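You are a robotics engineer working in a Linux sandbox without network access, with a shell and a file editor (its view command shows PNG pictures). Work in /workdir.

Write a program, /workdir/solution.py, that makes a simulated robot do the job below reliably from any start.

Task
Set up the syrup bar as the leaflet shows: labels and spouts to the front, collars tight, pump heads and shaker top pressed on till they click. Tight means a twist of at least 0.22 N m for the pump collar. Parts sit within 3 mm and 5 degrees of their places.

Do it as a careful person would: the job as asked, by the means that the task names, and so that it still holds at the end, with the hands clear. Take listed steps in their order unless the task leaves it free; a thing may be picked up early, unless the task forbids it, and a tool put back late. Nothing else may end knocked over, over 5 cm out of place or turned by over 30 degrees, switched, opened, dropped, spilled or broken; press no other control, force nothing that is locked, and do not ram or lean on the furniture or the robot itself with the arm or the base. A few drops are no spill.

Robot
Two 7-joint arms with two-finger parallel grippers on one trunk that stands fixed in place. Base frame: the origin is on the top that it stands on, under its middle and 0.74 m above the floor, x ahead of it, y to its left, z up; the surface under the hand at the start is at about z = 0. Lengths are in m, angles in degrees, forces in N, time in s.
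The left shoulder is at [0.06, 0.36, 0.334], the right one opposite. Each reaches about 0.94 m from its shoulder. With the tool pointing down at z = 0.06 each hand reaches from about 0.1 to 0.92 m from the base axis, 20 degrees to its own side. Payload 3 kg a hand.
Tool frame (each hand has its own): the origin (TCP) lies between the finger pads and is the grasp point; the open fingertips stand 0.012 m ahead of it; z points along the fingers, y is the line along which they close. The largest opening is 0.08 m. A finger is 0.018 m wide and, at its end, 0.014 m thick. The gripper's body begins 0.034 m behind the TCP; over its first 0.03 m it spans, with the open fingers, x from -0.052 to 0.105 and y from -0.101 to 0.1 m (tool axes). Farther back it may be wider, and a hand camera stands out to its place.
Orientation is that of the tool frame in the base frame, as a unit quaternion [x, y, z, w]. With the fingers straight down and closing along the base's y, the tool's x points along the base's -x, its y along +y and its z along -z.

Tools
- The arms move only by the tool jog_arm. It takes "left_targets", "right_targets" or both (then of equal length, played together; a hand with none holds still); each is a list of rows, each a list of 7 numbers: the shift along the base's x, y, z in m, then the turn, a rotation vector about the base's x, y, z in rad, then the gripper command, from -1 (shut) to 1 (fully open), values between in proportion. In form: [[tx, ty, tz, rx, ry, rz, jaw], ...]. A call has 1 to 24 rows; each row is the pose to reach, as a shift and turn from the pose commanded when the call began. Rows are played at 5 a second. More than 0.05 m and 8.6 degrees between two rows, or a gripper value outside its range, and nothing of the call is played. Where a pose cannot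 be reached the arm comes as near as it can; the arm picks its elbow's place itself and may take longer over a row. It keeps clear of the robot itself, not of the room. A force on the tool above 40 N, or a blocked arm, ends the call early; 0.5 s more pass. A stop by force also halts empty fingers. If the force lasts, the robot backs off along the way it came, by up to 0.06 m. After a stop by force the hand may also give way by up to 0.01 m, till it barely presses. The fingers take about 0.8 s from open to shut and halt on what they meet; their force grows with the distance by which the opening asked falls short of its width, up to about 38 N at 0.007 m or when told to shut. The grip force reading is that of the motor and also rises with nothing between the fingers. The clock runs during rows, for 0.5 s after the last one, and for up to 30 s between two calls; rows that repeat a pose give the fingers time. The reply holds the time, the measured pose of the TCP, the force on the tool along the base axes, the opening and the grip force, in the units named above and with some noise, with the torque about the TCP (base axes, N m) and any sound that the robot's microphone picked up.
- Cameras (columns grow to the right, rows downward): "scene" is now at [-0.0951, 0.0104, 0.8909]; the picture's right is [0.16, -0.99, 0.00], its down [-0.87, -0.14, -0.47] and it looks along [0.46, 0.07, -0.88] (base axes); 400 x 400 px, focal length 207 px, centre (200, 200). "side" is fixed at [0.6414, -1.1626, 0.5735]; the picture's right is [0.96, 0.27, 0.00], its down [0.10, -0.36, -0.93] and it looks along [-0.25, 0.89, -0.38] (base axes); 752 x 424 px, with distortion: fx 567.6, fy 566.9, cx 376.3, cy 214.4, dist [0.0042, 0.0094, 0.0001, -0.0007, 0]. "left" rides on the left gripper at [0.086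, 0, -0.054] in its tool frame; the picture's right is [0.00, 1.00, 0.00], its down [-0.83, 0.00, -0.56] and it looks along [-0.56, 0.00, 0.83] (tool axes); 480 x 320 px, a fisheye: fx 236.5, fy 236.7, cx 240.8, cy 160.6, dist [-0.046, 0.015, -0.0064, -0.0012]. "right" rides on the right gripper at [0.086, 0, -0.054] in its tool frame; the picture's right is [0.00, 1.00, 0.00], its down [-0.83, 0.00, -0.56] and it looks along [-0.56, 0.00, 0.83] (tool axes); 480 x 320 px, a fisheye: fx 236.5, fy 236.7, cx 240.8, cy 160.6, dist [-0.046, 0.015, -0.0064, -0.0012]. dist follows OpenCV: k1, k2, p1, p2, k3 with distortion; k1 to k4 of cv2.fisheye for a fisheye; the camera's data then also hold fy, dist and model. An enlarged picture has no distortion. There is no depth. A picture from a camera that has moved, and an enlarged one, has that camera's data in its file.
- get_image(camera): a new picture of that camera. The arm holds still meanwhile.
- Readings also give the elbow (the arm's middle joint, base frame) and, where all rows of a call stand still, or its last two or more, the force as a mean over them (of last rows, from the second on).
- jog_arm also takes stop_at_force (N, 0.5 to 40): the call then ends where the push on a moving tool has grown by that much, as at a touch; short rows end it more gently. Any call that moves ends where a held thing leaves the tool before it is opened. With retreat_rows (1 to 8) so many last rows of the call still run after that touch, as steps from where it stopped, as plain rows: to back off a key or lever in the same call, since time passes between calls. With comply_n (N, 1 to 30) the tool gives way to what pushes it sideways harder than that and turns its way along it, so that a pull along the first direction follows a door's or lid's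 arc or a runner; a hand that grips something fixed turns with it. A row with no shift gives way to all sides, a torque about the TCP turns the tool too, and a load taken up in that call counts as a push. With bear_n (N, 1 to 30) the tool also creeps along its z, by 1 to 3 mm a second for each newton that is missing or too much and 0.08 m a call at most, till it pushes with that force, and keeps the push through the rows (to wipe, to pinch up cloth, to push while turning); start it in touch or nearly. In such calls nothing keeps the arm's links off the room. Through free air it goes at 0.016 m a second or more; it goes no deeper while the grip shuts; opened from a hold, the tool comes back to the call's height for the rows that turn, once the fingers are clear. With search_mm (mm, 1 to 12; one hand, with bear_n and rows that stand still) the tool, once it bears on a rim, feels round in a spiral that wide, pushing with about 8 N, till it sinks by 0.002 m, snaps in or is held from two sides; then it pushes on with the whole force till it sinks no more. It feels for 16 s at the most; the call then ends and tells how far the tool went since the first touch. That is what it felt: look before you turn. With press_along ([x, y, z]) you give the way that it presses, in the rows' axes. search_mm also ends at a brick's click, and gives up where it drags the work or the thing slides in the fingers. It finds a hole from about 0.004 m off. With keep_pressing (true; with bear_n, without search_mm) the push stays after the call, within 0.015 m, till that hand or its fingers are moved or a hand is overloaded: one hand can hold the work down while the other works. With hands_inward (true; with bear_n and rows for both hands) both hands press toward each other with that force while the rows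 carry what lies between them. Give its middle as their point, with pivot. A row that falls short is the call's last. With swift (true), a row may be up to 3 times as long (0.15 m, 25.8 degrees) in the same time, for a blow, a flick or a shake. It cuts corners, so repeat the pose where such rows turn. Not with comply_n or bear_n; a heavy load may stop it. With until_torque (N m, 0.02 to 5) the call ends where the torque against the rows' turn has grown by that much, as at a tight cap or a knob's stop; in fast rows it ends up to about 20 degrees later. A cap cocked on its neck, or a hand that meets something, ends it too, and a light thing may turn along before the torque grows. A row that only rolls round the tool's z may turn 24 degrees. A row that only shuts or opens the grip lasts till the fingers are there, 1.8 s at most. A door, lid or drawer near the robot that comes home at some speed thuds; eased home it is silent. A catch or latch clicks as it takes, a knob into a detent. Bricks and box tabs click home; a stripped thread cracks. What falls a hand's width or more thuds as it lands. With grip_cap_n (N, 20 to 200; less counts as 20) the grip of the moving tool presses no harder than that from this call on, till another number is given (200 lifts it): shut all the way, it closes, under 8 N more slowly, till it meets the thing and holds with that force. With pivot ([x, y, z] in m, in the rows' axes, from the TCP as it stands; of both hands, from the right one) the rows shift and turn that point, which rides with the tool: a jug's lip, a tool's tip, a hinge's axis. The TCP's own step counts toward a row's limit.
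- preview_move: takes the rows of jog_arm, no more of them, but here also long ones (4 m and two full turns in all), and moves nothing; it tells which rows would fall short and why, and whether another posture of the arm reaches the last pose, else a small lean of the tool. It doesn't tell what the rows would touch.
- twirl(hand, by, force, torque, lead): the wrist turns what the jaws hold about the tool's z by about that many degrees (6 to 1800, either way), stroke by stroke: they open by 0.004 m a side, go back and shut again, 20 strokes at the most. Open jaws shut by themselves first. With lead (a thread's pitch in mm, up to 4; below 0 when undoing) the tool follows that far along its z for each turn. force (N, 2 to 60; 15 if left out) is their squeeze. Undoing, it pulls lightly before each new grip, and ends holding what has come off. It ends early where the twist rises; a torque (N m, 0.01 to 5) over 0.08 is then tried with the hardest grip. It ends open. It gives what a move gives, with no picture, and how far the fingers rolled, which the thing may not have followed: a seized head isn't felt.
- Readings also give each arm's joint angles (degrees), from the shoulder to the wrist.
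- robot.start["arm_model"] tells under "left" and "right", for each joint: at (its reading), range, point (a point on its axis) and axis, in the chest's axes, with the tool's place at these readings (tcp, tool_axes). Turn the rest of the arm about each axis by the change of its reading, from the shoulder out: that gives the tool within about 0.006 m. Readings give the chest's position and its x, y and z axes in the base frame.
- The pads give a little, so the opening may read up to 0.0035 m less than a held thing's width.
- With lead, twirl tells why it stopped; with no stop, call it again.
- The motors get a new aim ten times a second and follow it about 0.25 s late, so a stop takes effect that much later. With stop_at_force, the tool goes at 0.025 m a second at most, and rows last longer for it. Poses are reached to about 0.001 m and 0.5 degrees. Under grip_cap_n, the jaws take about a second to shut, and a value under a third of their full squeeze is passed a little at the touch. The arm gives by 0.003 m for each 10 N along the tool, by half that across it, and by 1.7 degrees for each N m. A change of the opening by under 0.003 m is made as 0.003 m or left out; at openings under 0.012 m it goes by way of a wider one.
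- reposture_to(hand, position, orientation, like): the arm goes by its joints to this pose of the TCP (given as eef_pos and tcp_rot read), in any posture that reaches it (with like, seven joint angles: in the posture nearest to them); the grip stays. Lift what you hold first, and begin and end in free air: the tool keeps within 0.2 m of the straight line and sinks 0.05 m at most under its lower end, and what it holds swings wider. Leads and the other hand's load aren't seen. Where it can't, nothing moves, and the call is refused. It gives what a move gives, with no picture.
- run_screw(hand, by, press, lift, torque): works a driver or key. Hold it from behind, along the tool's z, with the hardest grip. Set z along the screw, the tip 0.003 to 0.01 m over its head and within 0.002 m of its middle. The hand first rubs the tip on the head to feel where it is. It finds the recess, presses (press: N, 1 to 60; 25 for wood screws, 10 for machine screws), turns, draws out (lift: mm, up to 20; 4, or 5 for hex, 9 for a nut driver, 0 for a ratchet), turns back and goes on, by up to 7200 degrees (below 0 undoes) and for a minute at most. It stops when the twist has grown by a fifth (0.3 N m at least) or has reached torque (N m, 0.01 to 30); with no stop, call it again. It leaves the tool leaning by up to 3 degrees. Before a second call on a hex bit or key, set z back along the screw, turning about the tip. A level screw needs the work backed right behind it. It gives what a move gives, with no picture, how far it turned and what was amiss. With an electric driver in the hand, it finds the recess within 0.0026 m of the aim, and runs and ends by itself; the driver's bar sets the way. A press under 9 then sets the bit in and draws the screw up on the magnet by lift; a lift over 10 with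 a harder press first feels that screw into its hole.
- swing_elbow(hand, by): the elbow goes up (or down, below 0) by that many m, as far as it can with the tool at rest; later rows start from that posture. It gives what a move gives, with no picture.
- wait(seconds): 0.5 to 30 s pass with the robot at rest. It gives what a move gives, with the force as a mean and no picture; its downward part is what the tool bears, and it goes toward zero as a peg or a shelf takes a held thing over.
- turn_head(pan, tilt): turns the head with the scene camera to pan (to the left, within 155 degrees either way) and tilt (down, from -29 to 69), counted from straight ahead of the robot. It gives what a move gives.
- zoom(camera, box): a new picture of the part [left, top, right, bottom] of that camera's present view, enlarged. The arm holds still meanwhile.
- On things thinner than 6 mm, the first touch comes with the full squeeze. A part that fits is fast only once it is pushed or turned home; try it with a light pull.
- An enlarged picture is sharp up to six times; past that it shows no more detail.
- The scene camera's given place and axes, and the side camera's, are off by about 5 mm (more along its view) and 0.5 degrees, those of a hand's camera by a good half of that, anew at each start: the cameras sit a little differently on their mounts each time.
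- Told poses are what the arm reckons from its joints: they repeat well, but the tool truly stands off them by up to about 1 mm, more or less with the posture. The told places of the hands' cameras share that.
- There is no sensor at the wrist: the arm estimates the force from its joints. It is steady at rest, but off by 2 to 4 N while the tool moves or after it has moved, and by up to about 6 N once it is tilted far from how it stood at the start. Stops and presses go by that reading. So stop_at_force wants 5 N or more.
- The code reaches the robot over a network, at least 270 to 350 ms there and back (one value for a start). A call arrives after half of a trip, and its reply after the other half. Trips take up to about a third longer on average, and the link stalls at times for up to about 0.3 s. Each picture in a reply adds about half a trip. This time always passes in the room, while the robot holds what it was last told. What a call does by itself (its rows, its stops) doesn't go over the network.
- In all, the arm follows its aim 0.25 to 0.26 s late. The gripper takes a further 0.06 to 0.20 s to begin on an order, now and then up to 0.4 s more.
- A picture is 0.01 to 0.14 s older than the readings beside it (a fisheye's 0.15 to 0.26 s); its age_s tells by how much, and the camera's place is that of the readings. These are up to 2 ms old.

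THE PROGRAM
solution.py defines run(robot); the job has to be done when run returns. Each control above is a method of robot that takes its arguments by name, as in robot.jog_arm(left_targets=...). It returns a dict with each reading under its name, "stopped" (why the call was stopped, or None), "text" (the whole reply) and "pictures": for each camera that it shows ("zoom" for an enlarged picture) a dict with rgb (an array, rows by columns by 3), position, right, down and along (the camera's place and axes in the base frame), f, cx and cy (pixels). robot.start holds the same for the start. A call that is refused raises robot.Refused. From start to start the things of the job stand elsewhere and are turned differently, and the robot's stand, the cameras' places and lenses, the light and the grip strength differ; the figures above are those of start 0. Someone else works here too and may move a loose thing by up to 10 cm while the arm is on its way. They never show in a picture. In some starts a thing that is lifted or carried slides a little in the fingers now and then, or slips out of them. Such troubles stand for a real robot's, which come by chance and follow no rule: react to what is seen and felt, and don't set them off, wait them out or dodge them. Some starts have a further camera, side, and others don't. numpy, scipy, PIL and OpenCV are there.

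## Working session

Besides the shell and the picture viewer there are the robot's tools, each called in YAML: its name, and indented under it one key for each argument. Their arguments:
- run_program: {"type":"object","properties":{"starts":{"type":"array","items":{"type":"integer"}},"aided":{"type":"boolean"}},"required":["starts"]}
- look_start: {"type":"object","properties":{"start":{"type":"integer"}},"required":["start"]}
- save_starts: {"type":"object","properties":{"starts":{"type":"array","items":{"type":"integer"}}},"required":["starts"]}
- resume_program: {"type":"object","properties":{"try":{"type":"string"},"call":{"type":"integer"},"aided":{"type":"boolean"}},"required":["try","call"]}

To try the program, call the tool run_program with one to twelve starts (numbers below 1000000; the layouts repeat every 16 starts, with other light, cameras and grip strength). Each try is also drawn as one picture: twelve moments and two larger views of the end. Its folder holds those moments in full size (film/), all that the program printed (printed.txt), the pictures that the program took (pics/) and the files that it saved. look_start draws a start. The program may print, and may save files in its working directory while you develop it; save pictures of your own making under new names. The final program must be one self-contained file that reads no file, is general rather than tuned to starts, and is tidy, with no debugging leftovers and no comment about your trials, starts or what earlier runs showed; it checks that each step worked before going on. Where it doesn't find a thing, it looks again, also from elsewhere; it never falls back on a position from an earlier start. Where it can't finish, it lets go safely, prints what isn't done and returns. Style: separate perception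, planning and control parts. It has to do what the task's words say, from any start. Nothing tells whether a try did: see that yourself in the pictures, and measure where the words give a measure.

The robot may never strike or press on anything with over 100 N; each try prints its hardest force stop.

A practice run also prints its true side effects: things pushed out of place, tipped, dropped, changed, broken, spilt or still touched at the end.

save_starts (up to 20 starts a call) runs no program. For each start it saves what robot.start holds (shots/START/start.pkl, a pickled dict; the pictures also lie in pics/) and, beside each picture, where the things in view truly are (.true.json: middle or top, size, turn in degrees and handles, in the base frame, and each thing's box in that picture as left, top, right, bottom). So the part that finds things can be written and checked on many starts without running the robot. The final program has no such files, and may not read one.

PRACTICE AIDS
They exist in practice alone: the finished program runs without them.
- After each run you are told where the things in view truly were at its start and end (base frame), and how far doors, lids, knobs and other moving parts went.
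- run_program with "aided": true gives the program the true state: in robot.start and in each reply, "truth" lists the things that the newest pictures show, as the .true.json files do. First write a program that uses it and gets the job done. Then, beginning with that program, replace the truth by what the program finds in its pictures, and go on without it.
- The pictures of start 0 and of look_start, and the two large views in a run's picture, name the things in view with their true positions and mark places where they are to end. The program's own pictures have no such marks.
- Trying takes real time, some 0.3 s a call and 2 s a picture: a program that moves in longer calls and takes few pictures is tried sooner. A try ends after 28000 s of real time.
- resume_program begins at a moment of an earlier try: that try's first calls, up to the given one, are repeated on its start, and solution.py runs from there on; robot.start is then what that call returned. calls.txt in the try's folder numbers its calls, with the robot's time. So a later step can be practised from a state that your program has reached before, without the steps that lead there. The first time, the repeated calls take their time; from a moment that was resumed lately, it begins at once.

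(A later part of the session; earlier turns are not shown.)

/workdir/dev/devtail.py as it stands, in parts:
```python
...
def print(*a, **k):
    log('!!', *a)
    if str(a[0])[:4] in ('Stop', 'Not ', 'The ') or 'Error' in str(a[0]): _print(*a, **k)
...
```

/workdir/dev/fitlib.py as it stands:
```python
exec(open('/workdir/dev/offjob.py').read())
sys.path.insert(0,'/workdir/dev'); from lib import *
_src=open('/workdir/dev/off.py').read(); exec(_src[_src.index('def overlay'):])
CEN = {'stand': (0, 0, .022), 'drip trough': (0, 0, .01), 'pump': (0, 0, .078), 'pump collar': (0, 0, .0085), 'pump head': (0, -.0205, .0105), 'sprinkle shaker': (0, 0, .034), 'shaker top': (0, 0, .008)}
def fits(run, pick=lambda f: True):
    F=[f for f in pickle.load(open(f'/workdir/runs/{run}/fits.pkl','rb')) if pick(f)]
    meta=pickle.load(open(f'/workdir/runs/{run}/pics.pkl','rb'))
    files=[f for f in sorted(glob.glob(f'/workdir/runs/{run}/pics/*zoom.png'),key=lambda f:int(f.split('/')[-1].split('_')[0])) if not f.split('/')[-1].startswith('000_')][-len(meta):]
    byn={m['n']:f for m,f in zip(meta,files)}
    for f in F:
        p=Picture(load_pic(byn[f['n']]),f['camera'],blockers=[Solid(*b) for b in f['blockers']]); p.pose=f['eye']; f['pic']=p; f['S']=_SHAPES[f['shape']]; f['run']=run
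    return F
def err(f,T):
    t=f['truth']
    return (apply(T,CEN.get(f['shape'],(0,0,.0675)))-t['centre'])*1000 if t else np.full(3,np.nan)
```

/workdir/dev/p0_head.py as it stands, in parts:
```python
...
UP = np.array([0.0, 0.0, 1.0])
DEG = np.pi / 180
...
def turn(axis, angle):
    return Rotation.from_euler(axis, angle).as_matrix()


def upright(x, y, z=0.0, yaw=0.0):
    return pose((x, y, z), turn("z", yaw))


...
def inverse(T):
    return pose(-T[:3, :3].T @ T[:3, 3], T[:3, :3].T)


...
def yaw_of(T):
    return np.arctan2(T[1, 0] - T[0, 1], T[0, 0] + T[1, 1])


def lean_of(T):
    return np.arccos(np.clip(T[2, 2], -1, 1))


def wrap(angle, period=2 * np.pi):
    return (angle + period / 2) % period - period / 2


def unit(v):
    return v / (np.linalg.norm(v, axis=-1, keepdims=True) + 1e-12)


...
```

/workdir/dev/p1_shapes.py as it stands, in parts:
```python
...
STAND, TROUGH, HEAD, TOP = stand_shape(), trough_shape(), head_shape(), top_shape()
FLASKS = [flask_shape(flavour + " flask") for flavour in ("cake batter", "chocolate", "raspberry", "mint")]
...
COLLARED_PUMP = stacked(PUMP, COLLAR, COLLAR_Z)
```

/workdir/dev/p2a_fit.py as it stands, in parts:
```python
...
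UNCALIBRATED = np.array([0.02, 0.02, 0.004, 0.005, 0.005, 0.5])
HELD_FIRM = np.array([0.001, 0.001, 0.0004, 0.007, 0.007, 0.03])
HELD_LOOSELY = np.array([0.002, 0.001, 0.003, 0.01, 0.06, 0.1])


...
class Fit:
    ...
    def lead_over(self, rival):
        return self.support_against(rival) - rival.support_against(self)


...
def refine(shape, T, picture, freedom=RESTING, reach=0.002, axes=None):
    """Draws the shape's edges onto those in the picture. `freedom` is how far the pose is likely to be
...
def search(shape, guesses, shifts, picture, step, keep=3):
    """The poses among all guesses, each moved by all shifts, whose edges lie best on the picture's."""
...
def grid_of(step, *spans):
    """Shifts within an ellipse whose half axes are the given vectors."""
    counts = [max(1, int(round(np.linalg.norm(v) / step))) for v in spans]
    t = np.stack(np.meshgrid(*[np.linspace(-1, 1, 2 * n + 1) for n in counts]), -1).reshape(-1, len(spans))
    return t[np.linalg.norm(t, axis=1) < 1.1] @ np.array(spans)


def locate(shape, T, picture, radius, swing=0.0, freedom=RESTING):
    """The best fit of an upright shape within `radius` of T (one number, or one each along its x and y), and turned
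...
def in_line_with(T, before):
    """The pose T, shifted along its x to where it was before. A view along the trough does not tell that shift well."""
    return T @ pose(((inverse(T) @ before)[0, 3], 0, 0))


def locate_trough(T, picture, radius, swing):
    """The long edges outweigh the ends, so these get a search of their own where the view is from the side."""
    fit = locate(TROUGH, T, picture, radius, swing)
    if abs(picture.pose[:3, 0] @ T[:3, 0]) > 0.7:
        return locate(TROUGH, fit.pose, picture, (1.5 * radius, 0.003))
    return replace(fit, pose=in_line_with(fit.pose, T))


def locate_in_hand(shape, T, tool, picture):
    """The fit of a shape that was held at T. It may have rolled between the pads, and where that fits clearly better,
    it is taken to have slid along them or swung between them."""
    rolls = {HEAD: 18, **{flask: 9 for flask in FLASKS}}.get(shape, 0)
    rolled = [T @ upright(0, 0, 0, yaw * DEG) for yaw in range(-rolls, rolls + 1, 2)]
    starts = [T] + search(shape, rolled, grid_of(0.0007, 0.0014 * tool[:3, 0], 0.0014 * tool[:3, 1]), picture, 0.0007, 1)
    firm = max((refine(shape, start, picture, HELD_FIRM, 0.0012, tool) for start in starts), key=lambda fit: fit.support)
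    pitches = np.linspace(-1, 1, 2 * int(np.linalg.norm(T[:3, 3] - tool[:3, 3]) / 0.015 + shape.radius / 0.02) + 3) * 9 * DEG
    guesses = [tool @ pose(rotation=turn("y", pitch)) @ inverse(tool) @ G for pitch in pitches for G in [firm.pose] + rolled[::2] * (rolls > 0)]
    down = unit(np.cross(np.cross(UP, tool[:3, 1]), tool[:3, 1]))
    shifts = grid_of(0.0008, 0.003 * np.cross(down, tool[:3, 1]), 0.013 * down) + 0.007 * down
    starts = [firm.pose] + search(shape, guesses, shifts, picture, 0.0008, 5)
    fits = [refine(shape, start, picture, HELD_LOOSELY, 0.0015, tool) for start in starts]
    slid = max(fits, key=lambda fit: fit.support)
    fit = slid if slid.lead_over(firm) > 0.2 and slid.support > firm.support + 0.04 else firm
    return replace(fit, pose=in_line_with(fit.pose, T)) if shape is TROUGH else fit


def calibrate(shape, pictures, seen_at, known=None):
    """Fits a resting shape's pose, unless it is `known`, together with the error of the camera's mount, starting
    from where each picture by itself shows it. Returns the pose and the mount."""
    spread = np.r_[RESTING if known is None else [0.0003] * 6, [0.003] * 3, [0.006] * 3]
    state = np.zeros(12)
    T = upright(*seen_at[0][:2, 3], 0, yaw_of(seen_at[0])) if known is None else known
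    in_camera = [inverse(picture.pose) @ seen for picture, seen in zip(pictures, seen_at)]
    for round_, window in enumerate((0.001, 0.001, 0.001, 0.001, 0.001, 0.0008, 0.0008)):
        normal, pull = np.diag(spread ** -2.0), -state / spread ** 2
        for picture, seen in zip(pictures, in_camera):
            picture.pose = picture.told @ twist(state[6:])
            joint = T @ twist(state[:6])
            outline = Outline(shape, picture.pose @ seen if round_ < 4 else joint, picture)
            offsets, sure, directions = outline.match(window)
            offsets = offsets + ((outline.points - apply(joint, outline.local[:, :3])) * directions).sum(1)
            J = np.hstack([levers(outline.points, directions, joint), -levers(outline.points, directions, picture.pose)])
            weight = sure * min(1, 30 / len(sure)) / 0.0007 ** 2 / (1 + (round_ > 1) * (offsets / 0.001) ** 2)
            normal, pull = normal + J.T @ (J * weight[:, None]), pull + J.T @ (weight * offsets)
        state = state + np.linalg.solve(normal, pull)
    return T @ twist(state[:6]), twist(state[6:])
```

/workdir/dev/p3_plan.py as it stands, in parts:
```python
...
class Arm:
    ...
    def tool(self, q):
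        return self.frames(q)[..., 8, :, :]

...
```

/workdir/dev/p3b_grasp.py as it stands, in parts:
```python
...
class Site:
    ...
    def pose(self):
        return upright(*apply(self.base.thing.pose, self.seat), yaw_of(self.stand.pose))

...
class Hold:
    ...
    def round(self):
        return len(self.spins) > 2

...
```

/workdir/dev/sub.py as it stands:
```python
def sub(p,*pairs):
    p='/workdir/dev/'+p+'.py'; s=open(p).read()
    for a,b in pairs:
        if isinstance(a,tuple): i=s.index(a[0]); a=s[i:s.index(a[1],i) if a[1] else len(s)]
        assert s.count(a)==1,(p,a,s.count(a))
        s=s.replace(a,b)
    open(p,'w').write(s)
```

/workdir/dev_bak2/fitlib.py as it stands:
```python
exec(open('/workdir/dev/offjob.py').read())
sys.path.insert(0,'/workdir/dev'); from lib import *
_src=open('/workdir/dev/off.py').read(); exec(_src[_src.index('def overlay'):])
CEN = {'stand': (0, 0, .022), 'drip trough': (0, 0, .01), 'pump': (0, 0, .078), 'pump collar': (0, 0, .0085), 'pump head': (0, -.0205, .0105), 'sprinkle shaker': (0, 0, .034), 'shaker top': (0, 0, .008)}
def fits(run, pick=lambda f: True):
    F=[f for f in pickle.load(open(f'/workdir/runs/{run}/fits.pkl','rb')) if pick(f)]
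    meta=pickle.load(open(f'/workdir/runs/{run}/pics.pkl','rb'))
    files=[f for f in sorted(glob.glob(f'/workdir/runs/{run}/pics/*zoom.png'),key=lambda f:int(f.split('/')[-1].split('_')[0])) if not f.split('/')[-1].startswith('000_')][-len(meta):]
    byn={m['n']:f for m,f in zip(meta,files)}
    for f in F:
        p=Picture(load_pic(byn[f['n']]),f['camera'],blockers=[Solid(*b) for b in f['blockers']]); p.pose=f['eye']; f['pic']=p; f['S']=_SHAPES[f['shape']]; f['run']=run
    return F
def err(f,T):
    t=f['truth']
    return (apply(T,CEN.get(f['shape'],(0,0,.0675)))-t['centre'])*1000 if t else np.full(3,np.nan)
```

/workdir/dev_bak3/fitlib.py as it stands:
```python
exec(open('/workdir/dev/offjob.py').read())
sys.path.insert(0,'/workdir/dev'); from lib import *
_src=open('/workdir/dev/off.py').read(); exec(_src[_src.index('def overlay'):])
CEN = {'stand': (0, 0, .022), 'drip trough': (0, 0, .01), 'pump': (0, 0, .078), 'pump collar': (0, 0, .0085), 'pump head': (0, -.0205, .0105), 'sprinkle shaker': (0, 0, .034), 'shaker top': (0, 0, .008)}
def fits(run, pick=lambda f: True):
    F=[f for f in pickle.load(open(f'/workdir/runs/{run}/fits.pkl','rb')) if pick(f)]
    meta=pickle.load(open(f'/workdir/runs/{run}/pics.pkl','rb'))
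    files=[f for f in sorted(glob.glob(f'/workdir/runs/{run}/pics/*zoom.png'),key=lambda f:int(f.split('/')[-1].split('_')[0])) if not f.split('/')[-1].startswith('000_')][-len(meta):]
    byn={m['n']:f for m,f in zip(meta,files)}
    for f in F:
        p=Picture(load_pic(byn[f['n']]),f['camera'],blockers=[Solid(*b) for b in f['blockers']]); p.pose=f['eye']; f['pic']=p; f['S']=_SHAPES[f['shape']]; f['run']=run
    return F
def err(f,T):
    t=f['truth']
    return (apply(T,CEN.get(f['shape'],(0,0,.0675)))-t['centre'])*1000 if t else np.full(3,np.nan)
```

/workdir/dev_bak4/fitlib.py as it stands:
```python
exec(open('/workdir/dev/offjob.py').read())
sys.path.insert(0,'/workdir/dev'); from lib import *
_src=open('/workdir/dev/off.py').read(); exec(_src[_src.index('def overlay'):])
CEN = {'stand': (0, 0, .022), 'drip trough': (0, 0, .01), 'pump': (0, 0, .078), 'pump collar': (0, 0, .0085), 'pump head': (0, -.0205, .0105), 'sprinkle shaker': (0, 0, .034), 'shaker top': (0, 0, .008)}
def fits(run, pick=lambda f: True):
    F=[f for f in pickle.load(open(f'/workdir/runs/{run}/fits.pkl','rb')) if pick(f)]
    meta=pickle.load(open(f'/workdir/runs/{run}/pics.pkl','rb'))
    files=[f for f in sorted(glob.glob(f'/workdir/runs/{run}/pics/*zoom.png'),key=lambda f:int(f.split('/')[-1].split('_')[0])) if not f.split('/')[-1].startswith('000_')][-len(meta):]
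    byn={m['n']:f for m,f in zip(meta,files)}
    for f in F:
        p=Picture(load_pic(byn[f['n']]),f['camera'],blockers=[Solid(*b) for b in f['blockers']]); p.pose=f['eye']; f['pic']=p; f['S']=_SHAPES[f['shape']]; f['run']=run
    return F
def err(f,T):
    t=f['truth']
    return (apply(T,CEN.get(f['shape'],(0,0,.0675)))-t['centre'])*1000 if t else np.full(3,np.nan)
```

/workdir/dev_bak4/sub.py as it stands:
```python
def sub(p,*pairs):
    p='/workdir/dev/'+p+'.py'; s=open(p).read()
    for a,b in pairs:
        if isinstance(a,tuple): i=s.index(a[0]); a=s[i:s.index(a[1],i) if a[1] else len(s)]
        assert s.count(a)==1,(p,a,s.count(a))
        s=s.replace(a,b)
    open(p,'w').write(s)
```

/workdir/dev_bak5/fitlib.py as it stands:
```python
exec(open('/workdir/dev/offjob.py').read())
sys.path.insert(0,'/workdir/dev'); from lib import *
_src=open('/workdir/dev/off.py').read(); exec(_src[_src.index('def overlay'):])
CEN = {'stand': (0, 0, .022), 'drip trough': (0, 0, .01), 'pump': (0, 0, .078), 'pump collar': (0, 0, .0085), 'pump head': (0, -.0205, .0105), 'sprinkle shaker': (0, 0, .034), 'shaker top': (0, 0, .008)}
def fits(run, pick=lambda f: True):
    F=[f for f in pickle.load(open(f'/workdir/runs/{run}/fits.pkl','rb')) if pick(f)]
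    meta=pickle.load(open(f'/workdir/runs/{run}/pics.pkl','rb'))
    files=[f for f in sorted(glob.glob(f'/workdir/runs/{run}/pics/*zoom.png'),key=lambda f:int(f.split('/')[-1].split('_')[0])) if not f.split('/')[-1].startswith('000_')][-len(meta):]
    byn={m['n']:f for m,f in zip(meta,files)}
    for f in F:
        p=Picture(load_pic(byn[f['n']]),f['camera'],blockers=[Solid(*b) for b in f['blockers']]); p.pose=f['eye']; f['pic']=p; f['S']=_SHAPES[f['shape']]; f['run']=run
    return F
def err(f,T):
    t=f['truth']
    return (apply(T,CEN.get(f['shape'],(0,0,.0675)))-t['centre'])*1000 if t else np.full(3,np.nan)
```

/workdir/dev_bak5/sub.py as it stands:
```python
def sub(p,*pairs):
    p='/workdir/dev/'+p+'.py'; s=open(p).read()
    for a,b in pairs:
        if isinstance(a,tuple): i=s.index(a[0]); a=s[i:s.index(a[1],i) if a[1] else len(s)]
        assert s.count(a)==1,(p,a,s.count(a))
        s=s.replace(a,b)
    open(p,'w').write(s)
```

View /workdir/v/a.png

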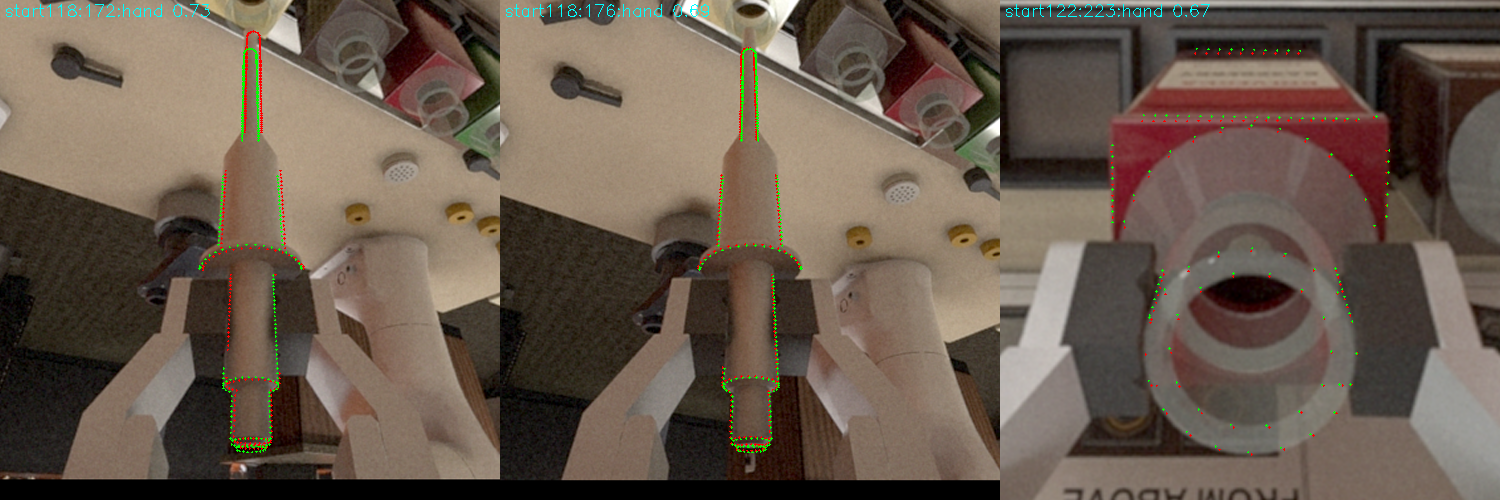

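```bash
cd /workdir; export OMP_NUM_THREADS=1 OPENBLAS_NUM_THREADS=1; cat > t46.py <<'E'
exec(open('/workdir/dev/fitlib.py').read())
import collections
n=collections.Counter()
for run in sorted(r.split('/')[-1] for r in glob.glob('/workdir/runs/02[5-8]_*')):
    try: F=[f for f in pickle.load(open(f'/workdir/runs/{run}/fits.pkl','rb')) if f['kind']=='hand']
    except Exception: continue
    for f in F:
        n[f['shape'].split()[-1]]+=1
        ch=inverse(f['tool'])@f['fit']@inverse(f['T'])@f['tool']; rot=np.degrees(Rotation.from_matrix(ch[:3,:3]).as_rotvec())
        e,e0=err(f,f['fit']),err(f,f['T']); t=f['truth']
        dt=abs(t['tilt']-np.degrees(lean_of(f['T']))) if t else 0
        if np.linalg.norm(ch[:3,3])>.0026 or abs(rot[1])>1.5 or abs(e0[2])>1.8 or dt>1.8:
            print(run[:3],run[9:],f['n'],f['shape'][-8:],'tilt %.0f'%np.degrees(np.arcsin(-f['tool'][2,0])),'chg',(ch[:3,3]*1000).round(1),rot.round(1),'| err',e.round(1),'before',e0.round(1),'lean fit/before/true %.1f %.1f %s'%(np.degrees(lean_of(f['fit'])),np.degrees(lean_of(f['T'])),t and t['tilt']))
print(n)
E
python3 t46.py
```

```text
025 13 186 pump tilt -15 chg [ 0.5 -0.  -0.1] [-0.2  0.4 -1.1] | err [ 0.3  0.7 13.8] before [ 1.1  1.2 13.6] lean fit/before/true 0.8 0.2 0
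025 13 189 pump tilt -14 chg [1.6 0.3 7.6] [ 0.  -6.9  0.4] | err [1.6 3.6 6.7] before [ 0.2  0.7 13.3] lean fit/before/true 7.1 0.3 1
025 13 198 pump tilt -21 chg [-4.4  0.1  3.9] [-0.   4.5 -0.1] | err [-0.6  0.5  2.8] before [0.5 2.3 7.4] lean fit/before/true 4.6 0.3 5
025 13 201 pump tilt -17 chg [ 0.  -0.1  0.1] [0.  0.2 0.2] | err [-0.5  0.3  1.9] before [-0.6  0.6  1.9] lean fit/before/true 0.5 0.3 1
025 13 208 pump tilt -17 chg [-1.5  0.4  3. ] [-0.   0.4  0. ] | err [-0.7  0.6  1.9] before [-0.4  0.4  5.2] lean fit/before/true 0.6 0.3 1
025 13 211 pump tilt -16 chg [ 0.5 -0.3  0.3] [-0.   0.1 -0.2] | err [-0.3  0.1  2.7] before [-0.1  0.8  2.9] lean fit/before/true 0.3 0.2 0
025 13 217 pump tilt -16 chg [-0.4 -0.2  0.1] [ 0.  -0.   0.1] | err [-0.   0.3  2.7] before [-0.5  0.1  2.9] lean fit/before/true 0.3 0.3 0
025 13 220 pump tilt -16 chg [0.1 0.5 0.1] [-0.   0.1 -0. ] | err [-0.   0.1  1.8] before [0.6 0.1 1.8] lean fit/before/true 0.4 0.4 0
025 13 228 pump tilt -16 chg [ 0.3 -0.2  0.2] [-0.  -0.  -0.1] | err [-0.7  0.5  2.2] before [-0.7  0.9  2.3] lean fit/before/true 0.2 0.1 0
025 13 231 pump tilt -16 chg [-0.1 -0.3 -0. ] [0.  0.3 0.2] | err [-0.7  0.5  2.3] before [-1.   0.9  2.3] lean fit/before/true 0.0 0.2 0
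025 13 238 pump tilt -16 chg [ 0.1  0.2 -0. ] [-0.1  0.2 -0.4] | err [-0.8  0.3  2.3] before [-0.4  0.4  2.2] lean fit/before/true 0.3 0.2 1
025 13 241 pump tilt -16 chg [-0.4  0.1 -0.2] [0.  0.3 0.1] | err [-0.5  0.2  2. ] before [-0.5  0.1  1.9] lean fit/before/true 0.2 0.1 0
025 13 250 pump tilt -15 chg [0.1 0.1 0.2] [ 0.  -0.3  0.1] | err [-0.8 -0.   2.6] before [-0.9 -0.3  2.8] lean fit/before/true 0.4 0.1 0
025 13 253 pump tilt -15 chg [-0.2 -0.1 -0.1] [-0.1  0.1 -0.3] | err [-0.4  0.5  2. ] before [-0.4  0.4  1.9] lean fit/before/true 0.4 0.5 0
025 13 262 pump tilt -16 chg [ 0.4 -0.1  0.2] [ 0.  -0.1  0.1] | err [-0.5  0.3  1.8] before [-0.5  0.6  1.9] lean fit/before/true 0.2 0.1 0
025 13 265 pump tilt -16 chg [-0.3  0.  -0.3] [-0.   0.3 -0.2] | err [-0.6  0.2  2.1] before [-0.4  0.1  1.9] lean fit/before/true 0.1 0.2 0
025 2 189 nt flask tilt -15 chg [-0.3 -0.7 -0.1] [0.1 0.1 1.7] | err [-0.4 -0.4  3.9] before [ 0.7 -0.8  3.9] lean fit/before/true 0.4 0.1 0
025 2 192 nt flask tilt -15 chg [-0.2 -0.2  3.9] [-0.  -0.4 -1. ] | err [-1.5 -0.4 -0.1] before [-1.8 -0.6  3.7] lean fit/before/true 0.7 0.2 1
025 2 281 pump tilt 15 chg [ 0.   0.6 -0. ] [-0.1 -0.1  0.6] | err [-0.3 -0.5 11.7] before [-0.4 -1.4 11.7] lean fit/before/true 0.4 0.1 0
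025 2 284 pump tilt 15 chg [ 0.3 -0.1 -0. ] [ 0.1  0.  -0.7] | err [-1.8  0.6 11.8] before [-1.4  1.  11.9] lean fit/before/true 0.3 0.1 0
025 2 291 pump tilt 15 chg [ 0.1  0.  -0. ] [-0.1  0.1  0.3] | err [-1.2  0.6 13.3] before [-1.   0.5 13.2] lean fit/before/true 0.2 0.1 0
025 2 294 pump tilt 15 chg [ 0.6 -0.3 -0. ] [-0.2  0.1  0.8] | err [-1.5  0.6 12.3] before [-0.8  0.5 12.5] lean fit/before/true 0.4 0.1 0
025 2 304 pump tilt 15 chg [ 0.1 -0.   0. ] [ 0.  -0.1 -0. ] | err [-2.   0.1 12.6] before [-2.   0.1 12.7] lean fit/before/true 0.1 0.1 0
025 2 307 pump tilt 15 chg [-0.2 -0.1 -0.2] [-0.1  0.1  0.4] | err [-2.1 -0.2 12.1] before [-2.1 -0.3 11.8] lean fit/before/true 0.4 0.2 0
025 2 315 pump tilt 15 chg [0.2 0.3 0.1] [ 0. -0.  0.] | err [-1.5  0.  13.1] before [-1.4 -0.2 13.3] lean fit/before/true 0.1 0.1 0
025 2 318 pump tilt 16 chg [ 0.2  0.1 -0.1] [ 0.1  0.3 -0.4] | err [-2.6 -0.2 12.7] before [-2.  -0.2 12.6] lean fit/before/true 0.2 0.2 0
025 2 324 pump tilt 16 chg [-0.1  0.1 -0. ] [-0.   0.   0.1] | err [-2.8  0.1 13.2] before [-2.8  0.  13.1] lean fit/before/true 0.2 0.2 0
025 2 327 pump tilt 16 chg [-0.2  0.1  0.1] [ 0.1 -0.2 -0.3] | err [-2.5 -0.1 11.9] before [-2.9 -0.1 11.9] lean fit/before/true 0.4 0.2 0
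025 2 337 pump tilt 16 chg [ 0.   0.2 -0. ] [ 0.2  0.1 -0.9] | err [-2.6  0.7 12.9] before [-2.5  0.9 12.9] lean fit/before/true 0.6 0.3 0
025 2 340 pump tilt 16 chg [0.1 0.2 0.1] [ 0.1 -0.1 -0.3] | err [-2.3  0.1 12.7] before [-2.4  0.1 12.9] lean fit/before/true 0.4 0.2 0
025 2 350 pump tilt 16 chg [0.1 0.1 0. ] [-0.  -0.1  0.1] | err [-2.1 -0.  12.9] before [-2.1 -0.2 12.9] lean fit/before/true 0.4 0.3 0
025 2 353 pump tilt 15 chg [ 0.4 -0.8  0. ] [-0.2  0.2  0.7] | err [-2.7  0.1 12.1] before [-2.1  0.6 12.2] lean fit/before/true 0.4 0.2 1
025 2 361 pump tilt 16 chg [-0.2  0.4 -0.1] [-0.1  0.1  0.3] | err [-2.   0.2 13.5] before [-2.1 -0.3 13.3] lean fit/before/true 0.3 0.1 1
025 2 364 pump tilt 16 chg [ 0.5 -0.6 -0.1] [-0.   0.3 -0. ] | err [-3.4 -0.1 12.5] before [-2.6  0.4 12.6] lean fit/before/true 0.5 0.3 1
025 3 333 p collar tilt -45 chg [-1.1  1.1 -0.7] [-0.   3.9 -0.6] | err [-0.7  0.7 -0.1] before [0.4 0.1 0.1] lean fit/before/true 4.0 0.1 3
025 3 431 p collar tilt -45 chg [ 0.5  1.1 -1.5] [-0.  -2.8 -1. ] | err [-0.6  0.3  0.9] before [ 0.6 -0.9 -0.5] lean fit/before/true 2.7 0.3 0
025 3 571 ump head tilt -0 chg [-2.9  0.7  3.1] [ -0.1   2.6 -10.5] | err [ 2.6  0.8 -2.9] before [ 0.2 -3.6  1.1] lean fit/before/true 2.9 0.2 1
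025 3 614 aker top tilt 27 chg [-2.5 -0.4  3.5] [-0.   5.8  0.4] | err [nan nan nan] before [nan nan nan] lean fit/before/true 6.0 0.1 None
027 101 117 te flask tilt -15 chg [-2.2  0.1  6.6] [ 0.1 -0.1 -1.4] | err [-0.2  0.4  0.5] before [-0.7 -0.   7.5] lean fit/before/true 0.3 0.1 0
027 102 182 p trough tilt 0 chg [-2.1  0.9 -0.3] [ 0.1 -3.4 -0.5] | err [-1.3 11.6  1.8] before [-0.2  8.7  1.4] lean fit/before/true 3.5 0.3 3
027 104 71 p trough tilt 0 chg [ 2.3 -0.2 -0.3] [-0.2 -2.4  0.7] | err [ 0.6 -4.7  1. ] before [ 0.4 -2.7  0.8] lean fit/before/true 2.6 0.1 3
027 96 80 p trough tilt -0 chg [ 0.1  1.2 -1.8] [ 0.2 -2.5  0. ] | err [-1.5 -2.9  2.3] before [-0.4 -3.3  0.4] lean fit/before/true 2.6 0.1 2
027 96 83 p trough tilt -3 chg [ 0.8  0.7 -0.4] [ 0.1  0.  -0.1] | err [-2.3 -2.7  2.5] before [-1.6 -2.   2. ] lean fit/before/true 0.3 0.3 1
027 97 93 er flask tilt 15 chg [ 1.5 -0.4  3. ] [0.3 0.2 1.1] | err [-0.5  0.2  1.1] before [-1.1 -0.6  4.4] lean fit/before/true 0.2 0.1 0
027 97 200 pump tilt -0 chg [1.8 0.1 8.6] [-0.3 -0.9 -0.2] | err [-1.6  0.4  1.3] before [-0.6  0.6  9.9] lean fit/before/true 0.9 0.1 1
027 97 319 p collar tilt -15 chg [-0.5  0.8  2.8] [-0.   0.6  0.4] | err [0.4 0.5 0.1] before [-0.  -0.2  2.9] lean fit/before/true 0.5 0.1 1
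028 112 663 aker top tilt 27 chg [-0.9 -0.   4.2] [ 0.1  5.5 -0.6] | err [nan nan nan] before [nan nan nan] lean fit/before/true 5.7 0.2 None
028 115 341 p collar tilt -45 chg [0.6 0.1 0.5] [0.  0.1 0.2] | err [-0.1 -0.2 -0.3] before [-0.5  0.5 -0.4] lean fit/before/true 0.3 0.2 2
028 115 387 p collar tilt -30 chg [ 1.5 -0.2  1.3] [-0.1  0.4 -1. ] | err [ 0.1 -0.4  1.5] before [0.1 1.7 1.9] lean fit/before/true 0.7 0.2 1
028 115 505 ump head tilt 27 chg [ 3.   0.8 -1.8] [4.5 0.  8.6] | err [ 4.8  2.1 -0.3] before [ 1.4  1.  -0.5] lean fit/before/true 0.1 0.1 0
028 118 172 pump tilt 15 chg [ 2.2 -0.6 -1.5] [ 0.1 -4.7 -1. ] | err [-4.9 -1.9  1.1] before [-2.7 -1.7  0.1] lean fit/before/true 4.9 0.3 0
028 118 176 pump tilt 11 chg [-0.4  0.3 -0.1] [-0.1  0.   0.3] | err [-5.1 -1.7  0.8] before [-5.  -1.1  0.6] lean fit/before/true 0.3 0.4 4
028 118 181 pump tilt 10 chg [ 0.8 -0.6 -0.1] [-0.1  0.2  0.3] | err [ 0.2 -3.3  1.4] before [ 0.7 -4.4  1.5] lean fit/before/true 0.4 0.2 5
028 119 77 p trough tilt 15 chg [0.1 0.9 0.3] [-0.1  0.3 -0.3] | err [-0.8 -0.3  0.6] before [ 0.2 -0.3  0.9] lean fit/before/true 0.5 0.2 5
028 119 80 p trough tilt 16 chg [-0.1 -0.4  0. ] [0.1 0.2 0. ] | err [ 0.1 -0.5  0.7] before [-0.3 -0.5  0.6] lean fit/before/true 0.3 0.4 4
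028 122 237 ry flask tilt -31 chg [ 0.7  0.  -0.2] [ 1.6 -0.8 -3.4] | err [4.5 0.9 0.2] before [ 4.2  0.4 -0.4] lean fit/before/true 0.8 0.1 3
028 122 240 ry flask tilt -31 chg [ 0.5 -0.3  0.1] [-0.   0.  -0.6] | err [4.3 1.1 0.4] before [4.8 0.9 0.2] lean fit/before/true 0.8 0.5 3
028 122 253 ry flask tilt -32 chg [-0.1  0.1 -0.1] [ 3.9  5.6 -5.6] | err [ 0.5 -0.6  0.3] before [ 3.9 -5.7 -0.2] lean fit/before/true 5.8 0.0 6
028 123 261 pump tilt 0 chg [ 0.6 -0.  -0.8] [ 0.   1.6 -0.1] | err [0.  0.  0.6] before [ 2.2  0.1 -0.2] lean fit/before/true 1.5 0.2 0
028 124 541 e shaker tilt 15 chg [ 0.4 -0.8 -0.4] [ 0.  -0.2 -0.1] | err [ 0.2  2.3 -1.9] before [-0.5  2.8 -2.2] lean fit/before/true 0.4 0.2 0
028 125 502 ump head tilt -15 chg [2.4 1.4 0.2] [ 0.1 -0.2  0.8] | err [-1.1 -1.6  0.2] before [-2.2  0.7 -0.2] lean fit/before/true 0.3 0.1 0
Counter({'pump': 167, 'flask': 150, 'collar': 88, 'head': 65, 'trough': 52, 'top': 17, 'shaker': 13})
```

```bash
cd /workdir; export OMP_NUM_THREADS=1 OPENBLAS_NUM_THREADS=1; python3 - <<'E'
exec(open('/workdir/dev/sub.py').read())
sub('p2a_fit',
('''HELD_FIRM = np.array([0.001, 0.001, 0.0004, 0.007, 0.007, 0.03])
HELD_LOOSELY = np.array([0.002, 0.001, 0.003, 0.01, 0.06, 0.1])
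''','''HELD_FIRM = np.array([0.001, 0.001, 0.0004, 0.005, 0.002, 0.03])
SLID = np.array([0.002, 0.001, 0.003, 0.005, 0.003, 0.05])
SWUNG = np.array([0.002, 0.001, 0.003, 0.01, 0.06, 0.1])
'''),
(('def locate_in_hand','def calibrate'),'''def locate_head(T, picture, radius, swing):
    """The round body outweighs the spout, so that gets a search of its own all round."""
    fit = locate(HEAD, T, picture, radius, swing)
    turned = locate(HEAD, fit.pose, picture, 0.0007, np.pi)
    return turned if turned.lead_over(fit) > 0.2 else fit


def locate_in_hand(shape, T, tool, picture, jolted):
    """The fit of a shape that was held at T. It may have rolled between the pads, and where that fits clearly better,
    it is taken to have slid down between them or, if it was `jolted`, to have swung."""
    rolls = {HEAD: 18, **{flask: 9 for flask in FLASKS}}.get(shape, 0)
    rolled = [T @ upright(0, 0, 0, yaw * DEG) for yaw in range(-rolls, rolls + 1, 2)]
    starts = [T] + search(shape, rolled, grid_of(0.0007, 0.0014 * tool[:3, 0], 0.0014 * tool[:3, 1]), picture, 0.0007, 1)
    firm = max((refine(shape, start, picture, HELD_FIRM, 0.0012, tool) for start in starts), key=lambda fit: fit.support)
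    count = int(np.linalg.norm(T[:3, 3] - tool[:3, 3]) / 0.015 + shape.radius / 0.02) + 1
    pitches = np.linspace(-9, 9, 2 * count + 1) * DEG if jolted else [0.0]
    guesses = [tool @ pose(rotation=turn("y", pitch)) @ inverse(tool) @ G for pitch in pitches for G in [firm.pose] + rolled[::2] * (rolls > 0)]
    down = unit(np.cross(np.cross(UP, tool[:3, 1]), tool[:3, 1]))
    shifts = grid_of(0.0008, 0.003 * np.cross(down, tool[:3, 1]), 0.013 * down) + 0.007 * down
    starts = [firm.pose] + search(shape, guesses, shifts, picture, 0.0008, 5)
    fits = [refine(shape, start, picture, SWUNG if jolted else SLID, 0.0015, tool) for start in starts]
    slid = max(fits, key=lambda fit: fit.support)
    fit = slid if slid.lead_over(firm) > 0.2 and slid.support > firm.support + 0.04 else firm
    return replace(fit, pose=in_line_with(fit.pose, T)) if shape is TROUGH else fit


'''))
E
cat > dev/regress.py <<'E'
# regress.py SHAPE-substrings RUNGLOB [kind]: refit logged pictures, list errors
exec(open('/workdir/dev/fitlib.py').read())
import collections
key,pat=sys.argv[1],sys.argv[2]; kinds=sys.argv[3:] or ['hand','rest']
stats=collections.defaultdict(list)
for run in sorted(r.split('/')[-1] for r in glob.glob('/workdir/runs/'+pat)):
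    try: F=fits(run,lambda f:any(k in f['shape'] for k in key.split(',')) and f['kind'] in kinds)
    except Exception as e: continue
    for f in F:
        S=COLLARED_PUMP if f.get('looks') else f['S']; p=f['pic']
        if f['kind']=='hand': fit=locate_in_hand(S,f['T'],f['tool'],p,False)
        elif S is TROUGH: fit=locate_trough(f['T'],p,*f['args'])
        elif S is HEAD: fit=locate_head(f['T'],p,*f['args'])
        else: fit=locate(S,f['T'],p,*f['args'])
        p._tones={}; moved_=np.linalg.norm(fit.pose[:3,3]-f['fit'][:3,3])*1000
        if not f['truth']:
            if moved_>1.2: print(run[4:],f['n'],f['kind'],f['shape'],'no truth; new-T',((fit.pose-f['T'])[:3,3]*1000).round(1),'old-T',((f['fit']-f['T'])[:3,3]*1000).round(1),'%.2f %.2f'%(fit.support,f['support']))
            continue
        dy=lambda T:np.degrees(wrap(yaw_of(T)-f['truth']['yaw']*DEG,S.symmetry or 1e-6))
        e,e0=err(f,fit.pose),err(f,f['fit'])
        name=f['shape'].split()[-1]
        stats[name,f['kind']].append((np.linalg.norm(e),abs(dy(fit.pose)),np.linalg.norm(e0),abs(dy(f['fit'])),fit.support,f['support']))
        if abs(dy(fit.pose))>3 and S is not TOP or np.linalg.norm(e)>2 and np.linalg.norm(e)>np.linalg.norm(e0)+.6 or abs(e[2])>2.5: print(run[4:],f['n'],f['kind'],f['shape'],'err',e.round(1),'yaw %.1f'%dy(fit.pose),'sup %.2f'%fit.support,'| old',e0.round(1),'%.1f'%dy(f['fit']),'| prior %.1f'%dy(f['T']),err(f,f['T']).round(1))
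for k,v in stats.items():
    v=np.array(v); print(k,len(v),'median',np.median(v,0).round(2),'p90',np.percentile(v,90,axis=0).round(2))
E
(timeout 560 python3 dev/regress.py 'pump,flask,shaker,trough' '02[78]_*' hand > v/r1.txt 2>&1 &) ; timeout 560 python3 dev/regress.py 'head,top' '02[578]_*' rest; sleep 100; cat v/r1.txt
```

```text
start3 605 rest shaker top no truth; new-T [ 0.5 -1.   0. ] old-T [-0.9 -3.4  0.3] 0.78 0.58
start3 633 rest shaker top no truth; new-T [-3.  -3.9  0.1] old-T [-0.7 -1.4  0. ] 0.33 0.26
start118 540 rest pump head err [-4.2 15.4 -0.3] yaw -46.3 sup 0.41 | old [-2.3 19.7 -0.3] -59.5 | prior -36.1 [-3.9 13.1 -0.5]
start118 544 rest pump head err [-6.1 29.3 -0.5] yaw -106.1 sup 0.31 | old [-6.  29.3 -0.5] -106.5 | prior -93.5 [-10.3  27.7  -0.5]
start120 433 rest pump head err [ -2.6 -10.6  -0.1] yaw 28.2 sup 0.73 | old [ -2.8 -10.1  -0.1] 26.9 | prior 41.4 [ -1.5 -15.5  -0.5]
('head', 'rest') 101 median [1.06 0.27 1.39 0.57 0.74 0.7 ] p90 [ 2.06  0.88  3.44 10.61  0.84  0.8 ]
start102 185 hand drip trough err [-0.8 11.7  1.5] yaw 0.4 sup 0.59 | old [-1.4 10.9  1.2] 0.8 | prior 0.7 [-2.1 11.7  0.9]
start112 663 hand shaker top no truth; new-T [-1.1  0.5 -1. ] old-T [-1.   0.5 -3.2] 0.75 0.58
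start119 258 hand pump err [ 2.  -1.1  0.1] yaw -0.0 sup 0.70 | old [ 1.5 -0.8  0.3] 0.0 | prior 0.0 [ 1.2 -1.7 -0.1]
start122 253 hand raspberry flask err [ 2.2 -3.8  1.4] yaw -0.7 sup 0.62 | old [ 0.5 -0.6  0.3] -0.4 | prior -7.1 [ 3.9 -5.7 -0.2]
start123 261 hand pump err [2.3 0.1 0.6] yaw -0.0 sup 0.57 | old [0.  0.  0.6] 0.0 | prior 0.0 [ 2.2  0.1 -0.2]
start124 224 hand pump err [ 0.8  1.9 -1. ] yaw 0.0 sup 0.57 | old [-1.4  0.8  0.1] 0.0 | prior 0.0 [-1.7  0.8  0.3]
('trough', 'hand') 46 median [2.23 0.21 2.18 0.24 0.59 0.66] p90 [4.17 0.48 4.78 0.65 0.67 0.72]
('flask', 'hand') 126 median [1.11 0.32 1.08 0.3  0.7  0.7 ] p90 [1.86 0.98 1.88 0.9  0.74 0.75]
('pump', 'hand') 121 median [1.21 0.   1.24 0.   0.6  0.6 ] p90 [2.32 0.   2.2  0.   0.72 0.73]
('collar', 'hand') 63 median [0.89 0.   0.87 0.   0.8  0.8 ] p90 [1.57 0.   1.56 0.   0.84 0.84]
('head', 'hand') 31 median [1.31 0.34 1.43 0.77 0.66 0.64] p90 [1.93 1.37 2.6  9.14 0.78 0.76]
('shaker', 'hand') 12 median [1.83 0.   1.89 0.   0.51 0.52] p90 [3.04 0.   2.98 0.   0.64 0.65]
```

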